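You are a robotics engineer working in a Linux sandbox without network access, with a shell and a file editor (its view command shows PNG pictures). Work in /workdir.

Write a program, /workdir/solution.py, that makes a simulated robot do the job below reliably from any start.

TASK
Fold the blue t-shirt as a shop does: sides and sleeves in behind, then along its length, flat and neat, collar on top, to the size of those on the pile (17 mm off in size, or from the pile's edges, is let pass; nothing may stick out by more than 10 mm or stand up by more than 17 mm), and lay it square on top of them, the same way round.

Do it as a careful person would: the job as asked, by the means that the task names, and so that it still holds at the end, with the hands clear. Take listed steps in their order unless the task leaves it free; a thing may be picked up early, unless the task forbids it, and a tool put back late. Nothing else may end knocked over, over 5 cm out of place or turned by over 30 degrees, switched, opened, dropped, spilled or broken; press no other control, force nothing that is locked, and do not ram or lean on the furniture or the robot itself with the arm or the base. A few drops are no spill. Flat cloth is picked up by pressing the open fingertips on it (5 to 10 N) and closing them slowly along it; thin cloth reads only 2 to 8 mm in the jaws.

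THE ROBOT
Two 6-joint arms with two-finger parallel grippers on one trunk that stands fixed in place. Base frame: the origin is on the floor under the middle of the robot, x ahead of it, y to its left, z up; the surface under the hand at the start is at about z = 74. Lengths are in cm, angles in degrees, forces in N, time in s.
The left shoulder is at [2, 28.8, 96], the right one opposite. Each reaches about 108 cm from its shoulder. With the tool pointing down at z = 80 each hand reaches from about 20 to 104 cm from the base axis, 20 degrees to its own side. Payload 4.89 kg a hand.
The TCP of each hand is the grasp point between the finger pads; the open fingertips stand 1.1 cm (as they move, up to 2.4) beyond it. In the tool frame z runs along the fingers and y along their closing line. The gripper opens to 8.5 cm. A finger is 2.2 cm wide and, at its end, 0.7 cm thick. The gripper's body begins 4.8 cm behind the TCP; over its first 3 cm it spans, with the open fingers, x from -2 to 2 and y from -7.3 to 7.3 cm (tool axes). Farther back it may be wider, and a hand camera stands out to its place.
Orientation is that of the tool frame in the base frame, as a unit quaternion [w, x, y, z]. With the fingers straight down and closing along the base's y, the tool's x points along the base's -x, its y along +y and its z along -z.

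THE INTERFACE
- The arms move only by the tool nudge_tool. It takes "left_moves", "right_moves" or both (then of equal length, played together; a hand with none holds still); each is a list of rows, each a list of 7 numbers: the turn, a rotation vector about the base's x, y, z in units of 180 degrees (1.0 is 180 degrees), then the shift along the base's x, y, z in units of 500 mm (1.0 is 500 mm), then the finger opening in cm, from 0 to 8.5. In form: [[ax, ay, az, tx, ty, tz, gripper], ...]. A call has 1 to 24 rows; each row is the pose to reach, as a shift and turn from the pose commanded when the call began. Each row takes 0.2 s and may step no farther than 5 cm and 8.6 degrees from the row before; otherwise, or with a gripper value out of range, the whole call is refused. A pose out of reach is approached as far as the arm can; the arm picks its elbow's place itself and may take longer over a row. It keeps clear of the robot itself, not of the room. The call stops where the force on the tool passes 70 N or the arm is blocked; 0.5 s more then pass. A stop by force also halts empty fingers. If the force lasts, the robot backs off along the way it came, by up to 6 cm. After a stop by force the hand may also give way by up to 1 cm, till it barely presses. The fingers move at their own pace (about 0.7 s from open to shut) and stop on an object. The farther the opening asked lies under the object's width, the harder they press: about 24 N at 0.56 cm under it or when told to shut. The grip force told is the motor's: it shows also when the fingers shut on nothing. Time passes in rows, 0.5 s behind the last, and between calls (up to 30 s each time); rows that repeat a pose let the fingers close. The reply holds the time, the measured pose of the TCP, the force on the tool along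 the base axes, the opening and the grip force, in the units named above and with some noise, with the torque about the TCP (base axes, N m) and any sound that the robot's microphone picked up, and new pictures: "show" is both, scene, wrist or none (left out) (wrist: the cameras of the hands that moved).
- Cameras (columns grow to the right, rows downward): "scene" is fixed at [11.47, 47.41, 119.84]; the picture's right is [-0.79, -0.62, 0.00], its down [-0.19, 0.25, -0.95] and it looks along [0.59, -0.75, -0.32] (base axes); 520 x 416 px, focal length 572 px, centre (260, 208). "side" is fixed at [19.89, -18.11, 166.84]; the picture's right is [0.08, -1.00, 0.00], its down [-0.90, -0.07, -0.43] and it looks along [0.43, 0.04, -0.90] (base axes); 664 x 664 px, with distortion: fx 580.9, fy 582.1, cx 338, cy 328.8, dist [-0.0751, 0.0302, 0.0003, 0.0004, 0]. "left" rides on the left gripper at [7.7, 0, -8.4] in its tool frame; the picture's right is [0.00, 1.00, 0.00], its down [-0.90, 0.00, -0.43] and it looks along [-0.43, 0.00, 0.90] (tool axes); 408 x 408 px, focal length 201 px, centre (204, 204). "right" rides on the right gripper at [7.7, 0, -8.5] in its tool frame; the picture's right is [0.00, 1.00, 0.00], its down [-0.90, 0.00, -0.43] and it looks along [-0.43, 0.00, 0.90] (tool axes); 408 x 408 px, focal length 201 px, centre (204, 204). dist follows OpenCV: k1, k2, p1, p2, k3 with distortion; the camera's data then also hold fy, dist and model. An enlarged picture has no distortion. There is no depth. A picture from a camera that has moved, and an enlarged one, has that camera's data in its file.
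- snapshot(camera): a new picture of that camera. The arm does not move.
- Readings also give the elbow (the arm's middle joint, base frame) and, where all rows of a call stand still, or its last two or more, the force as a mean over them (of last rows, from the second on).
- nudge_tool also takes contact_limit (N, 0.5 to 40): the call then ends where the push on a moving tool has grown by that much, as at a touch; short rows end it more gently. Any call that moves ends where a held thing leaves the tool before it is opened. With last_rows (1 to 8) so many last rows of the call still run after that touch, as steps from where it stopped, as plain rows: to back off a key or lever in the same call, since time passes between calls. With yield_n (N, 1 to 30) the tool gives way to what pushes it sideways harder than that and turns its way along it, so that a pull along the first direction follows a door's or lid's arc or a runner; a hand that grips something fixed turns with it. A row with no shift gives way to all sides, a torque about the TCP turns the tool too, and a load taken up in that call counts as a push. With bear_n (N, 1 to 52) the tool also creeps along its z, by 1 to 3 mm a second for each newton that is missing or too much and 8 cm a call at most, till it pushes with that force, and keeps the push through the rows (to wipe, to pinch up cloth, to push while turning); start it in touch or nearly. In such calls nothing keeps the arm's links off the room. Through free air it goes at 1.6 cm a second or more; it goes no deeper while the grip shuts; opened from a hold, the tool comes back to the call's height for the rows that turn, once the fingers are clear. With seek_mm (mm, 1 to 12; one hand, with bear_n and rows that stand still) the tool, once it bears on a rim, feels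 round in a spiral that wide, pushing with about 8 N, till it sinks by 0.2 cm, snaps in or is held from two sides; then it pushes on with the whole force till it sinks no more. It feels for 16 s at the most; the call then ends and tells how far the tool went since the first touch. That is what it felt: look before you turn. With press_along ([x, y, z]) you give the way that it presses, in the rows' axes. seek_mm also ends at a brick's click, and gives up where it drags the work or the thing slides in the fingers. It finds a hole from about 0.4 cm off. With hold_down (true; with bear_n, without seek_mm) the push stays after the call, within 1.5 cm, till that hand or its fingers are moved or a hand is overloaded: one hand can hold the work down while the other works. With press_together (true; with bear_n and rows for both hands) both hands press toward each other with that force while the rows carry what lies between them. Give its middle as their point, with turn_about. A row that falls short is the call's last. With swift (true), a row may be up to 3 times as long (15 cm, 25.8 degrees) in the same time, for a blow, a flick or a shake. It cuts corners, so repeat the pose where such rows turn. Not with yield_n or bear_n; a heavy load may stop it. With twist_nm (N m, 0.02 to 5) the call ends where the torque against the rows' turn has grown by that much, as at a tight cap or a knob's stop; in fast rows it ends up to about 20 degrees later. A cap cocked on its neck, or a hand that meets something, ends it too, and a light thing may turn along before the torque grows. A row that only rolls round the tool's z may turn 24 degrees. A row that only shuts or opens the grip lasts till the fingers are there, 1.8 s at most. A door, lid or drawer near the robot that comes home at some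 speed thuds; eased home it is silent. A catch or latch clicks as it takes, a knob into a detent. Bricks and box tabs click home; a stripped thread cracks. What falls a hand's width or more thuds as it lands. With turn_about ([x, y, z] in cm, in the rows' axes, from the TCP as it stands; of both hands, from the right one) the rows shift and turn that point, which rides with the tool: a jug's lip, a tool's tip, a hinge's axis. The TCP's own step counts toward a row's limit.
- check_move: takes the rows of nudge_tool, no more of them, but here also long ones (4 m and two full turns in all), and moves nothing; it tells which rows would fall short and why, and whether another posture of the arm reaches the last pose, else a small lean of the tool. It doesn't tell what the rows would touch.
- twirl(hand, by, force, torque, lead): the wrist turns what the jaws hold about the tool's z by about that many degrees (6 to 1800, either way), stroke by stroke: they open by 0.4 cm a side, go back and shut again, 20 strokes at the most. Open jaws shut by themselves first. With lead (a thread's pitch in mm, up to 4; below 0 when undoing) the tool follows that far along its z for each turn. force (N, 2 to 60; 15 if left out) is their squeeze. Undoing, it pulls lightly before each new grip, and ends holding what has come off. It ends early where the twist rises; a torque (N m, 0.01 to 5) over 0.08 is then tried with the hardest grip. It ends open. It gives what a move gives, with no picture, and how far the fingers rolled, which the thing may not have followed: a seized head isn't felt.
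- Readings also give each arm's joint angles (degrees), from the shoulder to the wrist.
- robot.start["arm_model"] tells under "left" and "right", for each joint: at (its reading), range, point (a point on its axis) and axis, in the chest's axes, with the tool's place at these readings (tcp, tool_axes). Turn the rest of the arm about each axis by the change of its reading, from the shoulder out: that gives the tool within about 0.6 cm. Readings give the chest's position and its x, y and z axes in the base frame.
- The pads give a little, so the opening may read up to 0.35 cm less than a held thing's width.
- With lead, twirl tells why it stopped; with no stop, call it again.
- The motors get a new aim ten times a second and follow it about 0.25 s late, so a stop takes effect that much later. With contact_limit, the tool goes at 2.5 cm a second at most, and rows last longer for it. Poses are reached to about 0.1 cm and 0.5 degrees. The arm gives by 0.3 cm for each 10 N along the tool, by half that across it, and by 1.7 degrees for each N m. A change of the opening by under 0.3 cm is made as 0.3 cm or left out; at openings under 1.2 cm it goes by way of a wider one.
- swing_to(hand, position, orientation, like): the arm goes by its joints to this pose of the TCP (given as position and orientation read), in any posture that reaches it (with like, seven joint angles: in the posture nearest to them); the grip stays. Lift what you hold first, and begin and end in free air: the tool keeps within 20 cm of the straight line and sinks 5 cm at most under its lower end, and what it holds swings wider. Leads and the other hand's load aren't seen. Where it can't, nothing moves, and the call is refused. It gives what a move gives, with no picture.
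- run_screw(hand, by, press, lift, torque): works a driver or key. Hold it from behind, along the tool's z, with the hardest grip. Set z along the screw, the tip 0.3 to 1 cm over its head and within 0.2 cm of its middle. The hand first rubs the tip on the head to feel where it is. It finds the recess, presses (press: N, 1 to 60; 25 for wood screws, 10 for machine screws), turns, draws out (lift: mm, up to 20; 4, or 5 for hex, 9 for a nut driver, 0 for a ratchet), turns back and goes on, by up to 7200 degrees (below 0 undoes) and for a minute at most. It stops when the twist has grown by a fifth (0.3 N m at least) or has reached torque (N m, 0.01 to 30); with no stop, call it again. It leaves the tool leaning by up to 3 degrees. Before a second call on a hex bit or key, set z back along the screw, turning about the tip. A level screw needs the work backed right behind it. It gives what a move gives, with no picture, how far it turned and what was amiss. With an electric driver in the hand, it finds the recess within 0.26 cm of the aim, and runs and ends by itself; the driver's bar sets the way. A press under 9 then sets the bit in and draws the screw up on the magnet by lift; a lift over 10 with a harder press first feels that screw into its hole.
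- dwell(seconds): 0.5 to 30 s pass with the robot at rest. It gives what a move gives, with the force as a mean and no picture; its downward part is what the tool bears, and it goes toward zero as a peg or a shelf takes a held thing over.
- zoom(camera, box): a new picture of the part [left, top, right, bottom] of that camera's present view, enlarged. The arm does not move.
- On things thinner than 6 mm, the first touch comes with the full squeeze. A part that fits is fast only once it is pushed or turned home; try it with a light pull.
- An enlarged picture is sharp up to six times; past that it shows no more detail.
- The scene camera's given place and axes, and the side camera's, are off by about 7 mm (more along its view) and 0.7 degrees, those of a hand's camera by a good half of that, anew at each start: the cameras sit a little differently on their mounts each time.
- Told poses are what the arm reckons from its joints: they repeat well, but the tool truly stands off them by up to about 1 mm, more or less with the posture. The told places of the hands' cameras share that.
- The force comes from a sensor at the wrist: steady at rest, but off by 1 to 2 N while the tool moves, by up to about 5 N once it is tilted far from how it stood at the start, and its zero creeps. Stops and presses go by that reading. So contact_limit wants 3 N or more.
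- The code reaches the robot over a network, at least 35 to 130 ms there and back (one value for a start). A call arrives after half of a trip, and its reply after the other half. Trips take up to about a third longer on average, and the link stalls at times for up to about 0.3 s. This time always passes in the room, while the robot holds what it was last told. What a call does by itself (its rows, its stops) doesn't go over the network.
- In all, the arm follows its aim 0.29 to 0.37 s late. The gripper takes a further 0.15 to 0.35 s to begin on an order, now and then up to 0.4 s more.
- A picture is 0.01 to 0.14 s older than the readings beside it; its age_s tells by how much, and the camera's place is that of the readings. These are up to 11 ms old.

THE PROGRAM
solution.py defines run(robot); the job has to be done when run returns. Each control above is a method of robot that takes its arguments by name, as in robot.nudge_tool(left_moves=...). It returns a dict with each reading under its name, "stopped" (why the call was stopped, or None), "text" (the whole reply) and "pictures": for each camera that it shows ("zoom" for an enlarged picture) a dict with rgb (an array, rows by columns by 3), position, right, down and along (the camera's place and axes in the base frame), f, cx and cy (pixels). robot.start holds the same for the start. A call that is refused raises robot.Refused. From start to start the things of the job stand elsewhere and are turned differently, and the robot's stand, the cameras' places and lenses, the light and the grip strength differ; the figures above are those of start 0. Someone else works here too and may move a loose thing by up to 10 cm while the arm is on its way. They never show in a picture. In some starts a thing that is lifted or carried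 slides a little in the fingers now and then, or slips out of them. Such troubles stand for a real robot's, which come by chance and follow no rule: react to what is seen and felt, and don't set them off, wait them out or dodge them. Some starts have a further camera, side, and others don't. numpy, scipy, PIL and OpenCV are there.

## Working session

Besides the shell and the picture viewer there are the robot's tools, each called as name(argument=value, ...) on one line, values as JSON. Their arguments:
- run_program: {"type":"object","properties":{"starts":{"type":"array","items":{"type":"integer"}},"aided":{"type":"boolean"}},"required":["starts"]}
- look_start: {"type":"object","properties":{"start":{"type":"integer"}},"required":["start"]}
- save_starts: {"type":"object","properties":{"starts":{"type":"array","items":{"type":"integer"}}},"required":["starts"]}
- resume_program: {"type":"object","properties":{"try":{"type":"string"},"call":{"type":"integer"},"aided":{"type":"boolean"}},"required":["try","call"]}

Start 0 reads:
time: 0.0
left_position: [54.38, 13.58, 109.21]
left_orientation: [0.0, -0.001, 1.0, 0.0]
left_contact_force: [0.0, 0.0, 0.0]
left_moment: [0.0, 0.0, 0.0]
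left_grip_width: 8.51
left_grasp_force: 0.1
left_joint angles: [16.6, 7.5, 0.0, 89.4, 96.9, 90.0, 16.7]
left_elbow: [11.1, 39.69, 138.08]
right_position: [57.92, -46.6, 101.37]
right_orientation: [0.001, 0.0, 1.0, 0.0]
right_contact_force: [0.0, 0.0, 0.0]
right_moment: [0.0, 0.0, 0.0]
right_grip_width: 8.51
right_grasp_force: 0.0
right_joint angles: [-20.0, 4.4, 0.0, 104.7, 109.2, 90.0, -20.0]
right_elbow: [9.31, -42.51, 138.39]
chest position: [-0.01, -0.01, 95.99]
chest axes: [[1.0, 0.0004, 0.0], [-0.0004, 1.0, 0.0], [0.0, 0.0, 1.0]]
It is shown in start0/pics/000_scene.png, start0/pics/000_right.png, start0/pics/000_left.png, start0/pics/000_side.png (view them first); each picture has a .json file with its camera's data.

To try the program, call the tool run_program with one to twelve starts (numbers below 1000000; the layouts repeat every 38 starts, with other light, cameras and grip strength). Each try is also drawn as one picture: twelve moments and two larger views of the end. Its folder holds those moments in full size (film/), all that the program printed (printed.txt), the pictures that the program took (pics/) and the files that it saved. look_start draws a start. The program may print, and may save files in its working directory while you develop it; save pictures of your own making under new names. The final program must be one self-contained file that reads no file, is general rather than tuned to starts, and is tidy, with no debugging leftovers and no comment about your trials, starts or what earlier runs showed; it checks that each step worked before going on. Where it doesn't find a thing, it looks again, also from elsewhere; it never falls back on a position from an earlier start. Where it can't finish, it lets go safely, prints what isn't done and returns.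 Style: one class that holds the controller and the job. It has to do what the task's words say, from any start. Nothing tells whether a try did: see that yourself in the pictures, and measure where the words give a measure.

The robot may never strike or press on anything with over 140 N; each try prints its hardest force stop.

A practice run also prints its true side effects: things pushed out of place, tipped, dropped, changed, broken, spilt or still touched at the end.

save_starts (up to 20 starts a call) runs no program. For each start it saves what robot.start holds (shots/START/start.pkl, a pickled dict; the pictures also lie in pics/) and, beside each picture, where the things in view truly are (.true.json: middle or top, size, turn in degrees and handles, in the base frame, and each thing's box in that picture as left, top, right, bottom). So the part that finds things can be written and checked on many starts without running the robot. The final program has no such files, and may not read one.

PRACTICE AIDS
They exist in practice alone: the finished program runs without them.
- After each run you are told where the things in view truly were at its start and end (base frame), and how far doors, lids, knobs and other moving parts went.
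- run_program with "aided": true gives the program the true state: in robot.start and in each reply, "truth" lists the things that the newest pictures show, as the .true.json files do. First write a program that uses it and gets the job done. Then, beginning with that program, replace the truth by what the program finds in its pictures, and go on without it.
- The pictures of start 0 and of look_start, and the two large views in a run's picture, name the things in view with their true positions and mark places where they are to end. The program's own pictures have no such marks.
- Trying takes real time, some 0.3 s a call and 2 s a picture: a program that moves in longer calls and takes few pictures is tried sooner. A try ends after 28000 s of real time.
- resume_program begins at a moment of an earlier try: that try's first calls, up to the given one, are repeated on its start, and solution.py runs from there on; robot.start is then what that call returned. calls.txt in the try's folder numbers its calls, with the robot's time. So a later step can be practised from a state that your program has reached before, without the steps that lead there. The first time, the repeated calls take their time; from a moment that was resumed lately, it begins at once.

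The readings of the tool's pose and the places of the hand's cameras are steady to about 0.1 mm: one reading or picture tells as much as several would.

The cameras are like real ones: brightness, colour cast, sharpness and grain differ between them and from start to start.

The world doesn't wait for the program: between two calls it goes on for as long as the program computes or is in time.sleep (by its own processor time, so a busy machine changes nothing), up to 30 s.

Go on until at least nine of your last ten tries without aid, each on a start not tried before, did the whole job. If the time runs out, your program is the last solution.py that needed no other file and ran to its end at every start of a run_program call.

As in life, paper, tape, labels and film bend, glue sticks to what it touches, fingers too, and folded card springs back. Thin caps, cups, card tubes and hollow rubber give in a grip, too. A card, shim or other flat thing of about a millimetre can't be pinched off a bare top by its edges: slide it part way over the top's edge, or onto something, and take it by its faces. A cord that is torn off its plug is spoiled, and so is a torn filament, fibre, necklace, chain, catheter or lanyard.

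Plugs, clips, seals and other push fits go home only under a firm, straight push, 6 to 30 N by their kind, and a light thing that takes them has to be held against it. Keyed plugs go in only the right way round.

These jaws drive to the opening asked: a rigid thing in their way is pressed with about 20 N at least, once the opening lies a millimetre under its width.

```bash
cd /workdir; ls -laR . | head -60; cat start0/pics/*.json; nproc; free -g; python3 -V
```

```text
.:
total 16
drwxr-xr-x  4 agent agent 4096 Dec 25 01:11 .
drwxr-xr-x 22 root  root  4096 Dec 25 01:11 ..
drwxr-xr-x  2 agent agent 4096 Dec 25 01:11 pics
drwxr-xr-x  3 agent agent 4096 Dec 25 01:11 start0

./pics:
total 8
drwxr-xr-x 2 agent agent 4096 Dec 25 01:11 .
drwxr-xr-x 4 agent agent 4096 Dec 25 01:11 ..

./start0:
total 12
drwxr-xr-x 3 agent agent 4096 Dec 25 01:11 .
drwxr-xr-x 4 agent agent 4096 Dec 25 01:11 ..
drwxr-xr-x 2 agent agent 4096 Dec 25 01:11 pics

./start0/pics:
total 1296
drwxr-xr-x 2 agent agent   4096 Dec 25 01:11 .
drwxr-xr-x 3 agent agent   4096 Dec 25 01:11 ..
-rw-r--r-- 1 agent agent    193 Jan  1  1970 000_left.json
-rw-r--r-- 1 agent agent 219051 Jan  1  1970 000_left.png
-rw-r--r-- 1 agent agent    191 Jan  1  1970 000_right.json
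-rw-r--r-- 1 agent agent 221368 Jan  1  1970 000_right.png
-rw-r--r-- 1 agent agent    197 Jan  1  1970 000_scene.json
-rw-r--r-- 1 agent agent 275898 Jan  1  1970 000_scene.png
-rw-r--r-- 1 agent agent    275 Jan  1  1970 000_side.json
-rw-r--r-- 1 agent agent 575191 Jan  1  1970 000_side.png
{"position": [46.7, 13.56, 117.71], "right": [-0.0005, 1.0, 0.0013], "down": [0.9027, -0.0002, 0.4304], "along": [0.4304, 0.0014, -0.9027], "f": 201.0, "cx": 204.0, "cy": 204.0, "age_s": 0.019}{"position": [50.25, -46.62, 109.77], "right": [0.0006, 1.0, 0.0014], "down": [0.902, -0.0012, 0.4316], "along": [0.4316, 0.001, -0.902], "f": 201.0, "cx": 204.0, "cy": 204.0, "age_s": 0.024}{"position": [11.47, 47.41, 119.84], "right": [-0.7866, -0.6175, 0.0], "down": [-0.1948, 0.2482, -0.9489], "along": [0.5859, -0.7464, -0.3155], "f": 571.5, "cx": 260.0, "cy": 208.0, "age_s": 0.033}{"position": [19.89, -18.11, 166.84], "right": [0.0829, -0.9966, 0.0], "down": [-0.8986, -0.0747, -0.4324], "along": [0.4309, 0.0358, -0.9017], "f": 580.9, "cx": 338.0, "cy": 328.8, "fy": 582.1, "dist": [-0.0751, 0.0302, 0.0003, 0.0004, 0], "model": "radial", "age_s": 0.034}2
               total        used        free      shared  buff/cache   available
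Mem:               3           0           3           0           0           3
Swap:              0           0           0
Python 3.13.15
```

View /workdir/start0/pics/000_scene.png

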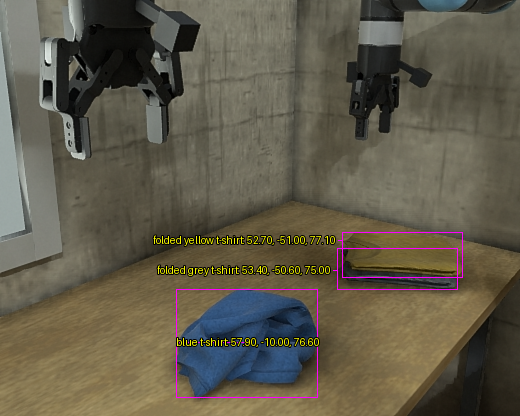

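View /workdir/start0/pics/000_side.png

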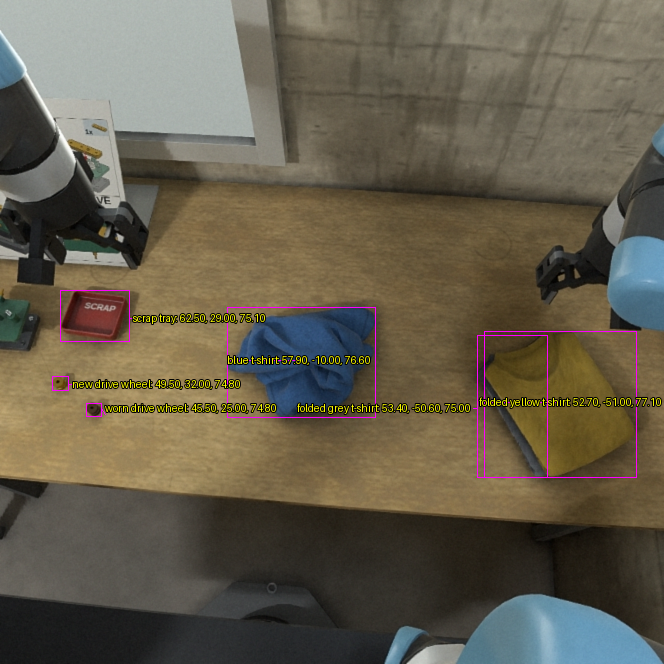

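View /workdir/start0/pics/000_left.png

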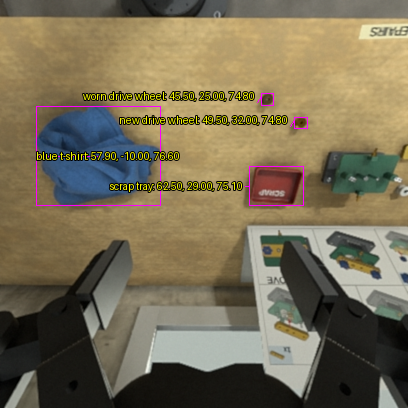

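View /workdir/start0/pics/000_right.png

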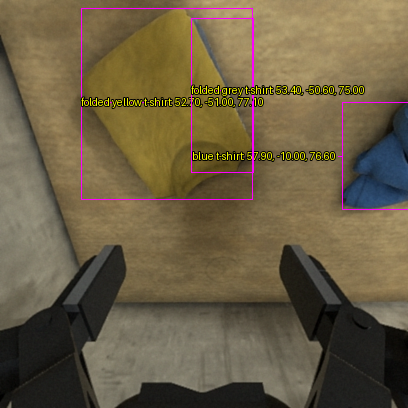

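save_starts(starts=[0,1,2,3,4,5,6,7,8,9,10,11,12,13,14,15,16,17,18,19])

```text
shots/0: start.pkl, pics/000_scene.true.json, pics/000_right.true.json, pics/000_left.true.json, pics/000_side.true.json
shots/1: start.pkl, pics/000_scene.true.json, pics/000_right.true.json, pics/000_left.true.json, pics/000_side.true.json
shots/2: start.pkl, pics/000_scene.true.json, pics/000_right.true.json, pics/000_left.true.json, pics/000_side.true.json
shots/3: start.pkl, pics/000_scene.true.json, pics/000_right.true.json, pics/000_left.true.json, pics/000_side.true.json
shots/4: start.pkl, pics/000_scene.true.json, pics/000_right.true.json, pics/000_left.true.json, pics/000_side.true.json
shots/5: start.pkl, pics/000_scene.true.json, pics/000_right.true.json, pics/000_left.true.json, pics/000_side.true.json
shots/6: start.pkl, pics/000_scene.true.json, pics/000_right.true.json, pics/000_left.true.json, pics/000_side.true.json
shots/7: start.pkl, pics/000_scene.true.json, pics/000_right.true.json, pics/000_left.true.json, pics/000_side.true.json
shots/8: start.pkl, pics/000_scene.true.json, pics/000_right.true.json, pics/000_left.true.json, pics/000_side.true.json
shots/9: start.pkl, pics/000_scene.true.json, pics/000_right.true.json, pics/000_left.true.json, pics/000_side.true.json
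shots/10: start.pkl, pics/000_scene.true.json, pics/000_right.true.json, pics/000_left.true.json, pics/000_side.true.json
shots/11: start.pkl, pics/000_scene.true.json, pics/000_right.true.json, pics/000_left.true.json, pics/000_side.true.json
shots/12: start.pkl, pics/000_scene.true.json, pics/000_right.true.json, pics/000_left.true.json, pics/000_side.true.json
shots/13: start.pkl, pics/000_scene.true.json, pics/000_right.true.json, pics/000_left.true.json, pics/000_side.true.json
shots/14: start.pkl, pics/000_scene.true.json, pics/000_right.true.json, pics/000_left.true.json, pics/000_side.true.json
shots/15: start.pkl, pics/000_scene.true.json, pics/000_right.true.json, pics/000_left.true.json, pics/000_side.true.json
shots/16: start.pkl, pics/000_scene.true.json, pics/000_right.true.json, pics/000_left.true.json, pics/000_side.true.json
shots/17: start.pkl, pics/000_scene.true.json, pics/000_right.true.json, pics/000_left.true.json, pics/000_side.true.json
shots/18: start.pkl, pics/000_scene.true.json, pics/000_right.true.json, pics/000_left.true.json, pics/000_side.true.json
shots/19: start.pkl, pics/000_scene.true.json, pics/000_right.true.json, pics/000_left.true.json, pics/000_side.true.json
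```

save_starts(starts=[20,21,22,23,24,25,26,27,28,29,30,31,32,33,34,35,36,37,38,39])

```text
shots/20: start.pkl, pics/000_scene.true.json, pics/000_right.true.json, pics/000_left.true.json, pics/000_side.true.json
shots/21: start.pkl, pics/000_scene.true.json, pics/000_right.true.json, pics/000_left.true.json, pics/000_side.true.json
shots/22: start.pkl, pics/000_scene.true.json, pics/000_right.true.json, pics/000_left.true.json, pics/000_side.true.json
shots/23: start.pkl, pics/000_scene.true.json, pics/000_right.true.json, pics/000_left.true.json, pics/000_side.true.json
shots/24: start.pkl, pics/000_scene.true.json, pics/000_right.true.json, pics/000_left.true.json, pics/000_side.true.json
shots/25: start.pkl, pics/000_scene.true.json, pics/000_right.true.json, pics/000_left.true.json, pics/000_side.true.json
shots/26: start.pkl, pics/000_scene.true.json, pics/000_right.true.json, pics/000_left.true.json, pics/000_side.true.json
shots/27: start.pkl, pics/000_scene.true.json, pics/000_right.true.json, pics/000_left.true.json, pics/000_side.true.json
shots/28: start.pkl, pics/000_scene.true.json, pics/000_right.true.json, pics/000_left.true.json, pics/000_side.true.json
shots/29: start.pkl, pics/000_scene.true.json, pics/000_right.true.json, pics/000_left.true.json, pics/000_side.true.json
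shots/30: start.pkl, pics/000_scene.true.json, pics/000_right.true.json, pics/000_left.true.json, pics/000_side.true.json
shots/31: start.pkl, pics/000_scene.true.json, pics/000_right.true.json, pics/000_left.true.json, pics/000_side.true.json
shots/32: start.pkl, pics/000_scene.true.json, pics/000_right.true.json, pics/000_left.true.json, pics/000_side.true.json
shots/33: start.pkl, pics/000_scene.true.json, pics/000_right.true.json, pics/000_left.true.json, pics/000_side.true.json
shots/34: start.pkl, pics/000_scene.true.json, pics/000_right.true.json, pics/000_left.true.json, pics/000_side.true.json
shots/35: start.pkl, pics/000_scene.true.json, pics/000_right.true.json, pics/000_left.true.json, pics/000_side.true.json
shots/36: start.pkl, pics/000_scene.true.json, pics/000_right.true.json, pics/000_left.true.json, pics/000_side.true.json
shots/37: start.pkl, pics/000_scene.true.json, pics/000_right.true.json, pics/000_left.true.json, pics/000_side.true.json
shots/38: start.pkl, pics/000_scene.true.json, pics/000_right.true.json, pics/000_left.true.json, pics/000_side.true.json
shots/39: start.pkl, pics/000_scene.true.json, pics/000_right.true.json, pics/000_left.true.json, pics/000_side.true.json
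```

```bash
cd /workdir; ls -R shots/0; cat shots/0/pics/000_side.true.json; python3 -c "
import pickle
d=pickle.load(open('shots/0/start.pkl','rb'))
for k,v in d.items():
    if k=='pictures':
        for c,p in v.items(): print(c,{kk:(vv.shape if kk=='rgb' else vv) for kk,vv in p.items()})
    else: print(k,repr(v))
"; pip list 2>/dev/null; which gcc g++ cc clang tcc rustc go; lscpu | head -40
```

```text
shots/0:
pics
start.pkl

shots/0/pics:
000_left.json
000_left.png
000_left.true.json
000_right.json
000_right.png
000_right.true.json
000_scene.json
000_scene.png
000_scene.true.json
000_side.json
000_side.png
000_side.true.json
{"time_s": 0.0, "things": [{"name": "blue t-shirt", "centre": [57.9, -10.0, 76.6], "corners": [[47.0, -5.7, 74.5], [51.1, -17.5, 77.1], [67.2, -19.8, 74.7], [62.0, 0.7, 74.8]], "top_z": 81.3, "own_corners": [[59.6, -10.8, 74.1], [56.6, -4.8, 74.1], [54.7, -1.1, 74.5], [64.0, -17.8, 74.1]], "lies_open": 0.24, "neck": [58.6, 1.5, 74.1], "box": [227, 307, 375, 417]}, {"name": "folded yellow t-shirt", "centre": [52.7, -51.0, 77.1], "size": [18.9, 22.9, 2.1], "yaw": -62.0, "tilt": 0, "foot_top_z": [76.1, 78.2], "box": [484, 331, 636, 477]}, {"name": "folded grey t-shirt", "centre": [53.4, -50.6, 75.0], "size": [18.9, 22.9, 2.1], "yaw": -64.0, "tilt": 0, "foot_top_z": [73.8, 76.2], "box": [477, 335, 547, 477]}, {"name": "worn drive wheel", "centre": [45.5, 25.0, 74.8], "size": [1.9, 1.9, 1.6], "yaw": -90.0, "tilt": 0, "foot_top_z": [74.0, 75.6], "box": [86, 403, 101, 416]}, {"name": "scrap tray", "centre": [62.5, 29.0, 75.1], "size": [10.0, 8.0, 2.2], "yaw": -94.0, "tilt": 0, "foot_top_z": [74.0, 76.2], "box": [60, 290, 129, 341]}, {"name": "new drive wheel", "centre": [49.5, 32.0, 74.8], "size": [1.9, 1.9, 1.6], "yaw": -90.0, "tilt": 0, "foot_top_z":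 [74.0, 75.6], "box": [52, 376, 68, 390]}]}stopped None
text 'time: 0.0\nleft_position: [54.38, 13.58, 109.21]\nleft_orientation: [0.0, -0.001, 1.0, 0.0]\nleft_contact_force: [0.0, 0.0, 0.0]\nleft_moment: [0.0, 0.0, 0.0]\nleft_grip_width: 8.51\nleft_grasp_force: 0.1\nleft_joint angles: [16.6, 7.5, 0.0, 89.4, 96.9, 90.0, 16.7]\nleft_elbow: [11.1, 39.69, 138.08]\nright_position: [57.92, -46.6, 101.37]\nright_orientation: [0.001, 0.0, 1.0, 0.0]\nright_contact_force: [0.0, 0.0, 0.0]\nright_moment: [0.0, 0.0, 0.0]\nright_grip_width: 8.51\nright_grasp_force: 0.0\nright_joint angles: [-20.0, 4.4, 0.0, 104.7, 109.2, 90.0, -20.0]\nright_elbow: [9.31, -42.51, 138.39]\nchest position: [-0.01, -0.01, 95.99]\nchest axes: [[1.0, 0.0004, 0.0], [-0.0004, 1.0, 0.0], [0.0, 0.0, 1.0]]'
time 0.0
left_position [54.38, 13.58, 109.21]
left_orientation [0.0, -0.001, 1.0, 0.0]
left_contact_force [0.0, 0.0, 0.0]
left_moment [0.0, 0.0, 0.0]
left_grip_width 8.51
left_grasp_force 0.1
left_joint angles [16.6, 7.5, 0.0, 89.4, 96.9, 90.0, 16.7]
left_elbow [11.1, 39.69, 138.08]
right_position [57.92, -46.6, 101.37]
right_orientation [0.001, 0.0, 1.0, 0.0]
right_contact_force [0.0, 0.0, 0.0]
right_moment [0.0, 0.0, 0.0]
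right_grip_width 8.51
right_grasp_force 0.0
right_joint angles [-20.0, 4.4, 0.0, 104.7, 109.2, 90.0, -20.0]
right_elbow [9.31, -42.51, 138.39]
chest position [-0.01, -0.01, 95.99]
chest axes [[1.0, 0.0004, 0.0], [-0.0004, 1.0, 0.0], [0.0, 0.0, 1.0]]
scene {'position': array([ 11.47,  47.41, 119.84]), 'right': array([-0.7866, -0.6175,  0.    ]), 'down': array([-0.1948,  0.2482, -0.9489]), 'along': array([ 0.5859, -0.7464, -0.3155]), 'f': 571.5, 'cx': 260.0, 'cy': 208.0, 'age_s': 0.033, 'rgb': (416, 520, 3)}
right {'position': array([ 50.25, -46.62, 109.77]), 'right': array([6.0e-04, 1.0e+00, 1.4e-03]), 'down': array([ 0.902 , -0.0012,  0.4316]), 'along': array([ 0.4316,  0.001 , -0.902 ]), 'f': 201.0, 'cx': 204.0, 'cy': 204.0, 'age_s': 0.024, 'rgb': (408, 408, 3)}
left {'position': array([ 46.7 ,  13.56, 117.71]), 'right': array([-5.0e-04,  1.0e+00,  1.3e-03]), 'down': array([ 9.027e-01, -2.000e-04,  4.304e-01]), 'along': array([ 0.4304,  0.0014, -0.9027]), 'f': 201.0, 'cx': 204.0, 'cy': 204.0, 'age_s': 0.019, 'rgb': (408, 408, 3)}
side {'position': array([ 19.89, -18.11, 166.84]), 'right': array([ 0.0829, -0.9966,  0.    ]), 'down': array([-0.8986, -0.0747, -0.4324]), 'along': array([ 0.4309,  0.0358, -0.9017]), 'f': 580.9, 'cx': 338.0, 'cy': 328.8, 'fy': 582.1, 'dist': array([-0.0751,  0.0302,  0.0003,  0.0004,  0.    ]), 'model': 'radial', 'age_s': 0.034, 'rgb': (664, 664, 3)}
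arm_model {'left': {'at': [16.63, 7.55, 0.0, 89.36, 96.91, 89.99, 16.68], 'range': [[-170.0, 170.0], [-95.0, 112.0], [0.0, 0.0], [2.0, 164.0], [-66.0, 273.0], [-170.0, 170.0], [-175.0, 175.0]], 'point': [[6.0, 42.0, 0.0], [2.05, 28.78, 0.0], [2.05, 28.78, 0.0], [11.15, 39.73, 42.13], [48.44, 28.6, 37.42], [44.8, 16.43, 37.42], [54.38, 13.56, 27.42]], 'axis': [[0.0, 0.0, -1.0], [0.2861, 0.9582, 0.0], [0.0, 0.0, 0.0], [0.2861, 0.9582, 0.0], [-0.2861, -0.9582, 0.0], [0.9582, -0.2861, 0.0001], [-0.0001, 0.0002, 1.0]], 'slides': [False, False, False, False, False, False, False], 'tcp': [54.39, 13.56, 13.22], 'tool_axes': [[-1.0, -0.001, -0.0001], [-0.001, 1.0, -0.0002], [0.0001, -0.0002, -1.0]]}, 'right': {'at': [-19.99, 4.42, 0.0, 104.66, 109.16, 89.96, -19.98], 'range': [[-170.0, 170.0], [-95.0, 112.0], [0.0, 0.0], [2.0, 164.0], [-66.0, 273.0], [-170.0, 170.0], [-175.0, 175.0]], 'point': [[6.0, -42.0, 0.0], [10.72, -29.03, 0.0], [10.72, -29.03, 0.0], [9.32, -42.46, 42.37], [44.13, -55.13, 29.56], [48.47, -43.19, 29.56], [57.89, -46.61, 19.57]], 'axis': [[0.0, 0.0, 1.0], [0.3419, 0.9397, 0.0], [0.0, 0.0, 0.0], [0.3419, 0.9397, 0.0], [-0.3419, -0.9397, 0.0], [-0.9397, 0.3419, -0.0014], [0.0016, 0.0002, -1.0]], 'slides': [False, False, False, False, False, False, False], 'tcp': [57.91, -46.61, 5.37], 'tool_axes': [[-1.0, 0.0003, -0.0016], [0.0003, 1.0, 0.0002], [0.0016, 0.0002, -1.0]]}}which: no gcc in (/usr/local/sbin:/usr/local/bin:/usr/sbin:/usr/bin:/sbin:/bin)
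which: no g++ in (/usr/local/sbin:/usr/local/bin:/usr/sbin:/usr/bin:/sbin:/bin)
which: no cc in (/usr/local/sbin:/usr/local/bin:/usr/sbin:/usr/bin:/sbin:/bin)
which: no clang in (/usr/local/sbin:/usr/local/bin:/usr/sbin:/usr/bin:/sbin:/bin)
which: no tcc in (/usr/local/sbin:/usr/local/bin:/usr/sbin:/usr/bin:/sbin:/bin)
which: no rustc in (/usr/local/sbin:/usr/local/bin:/usr/sbin:/usr/bin:/sbin:/bin)
which: no go in (/usr/local/sbin:/usr/local/bin:/usr/sbin:/usr/bin:/sbin:/bin)
bash: lscpu: command not found
```

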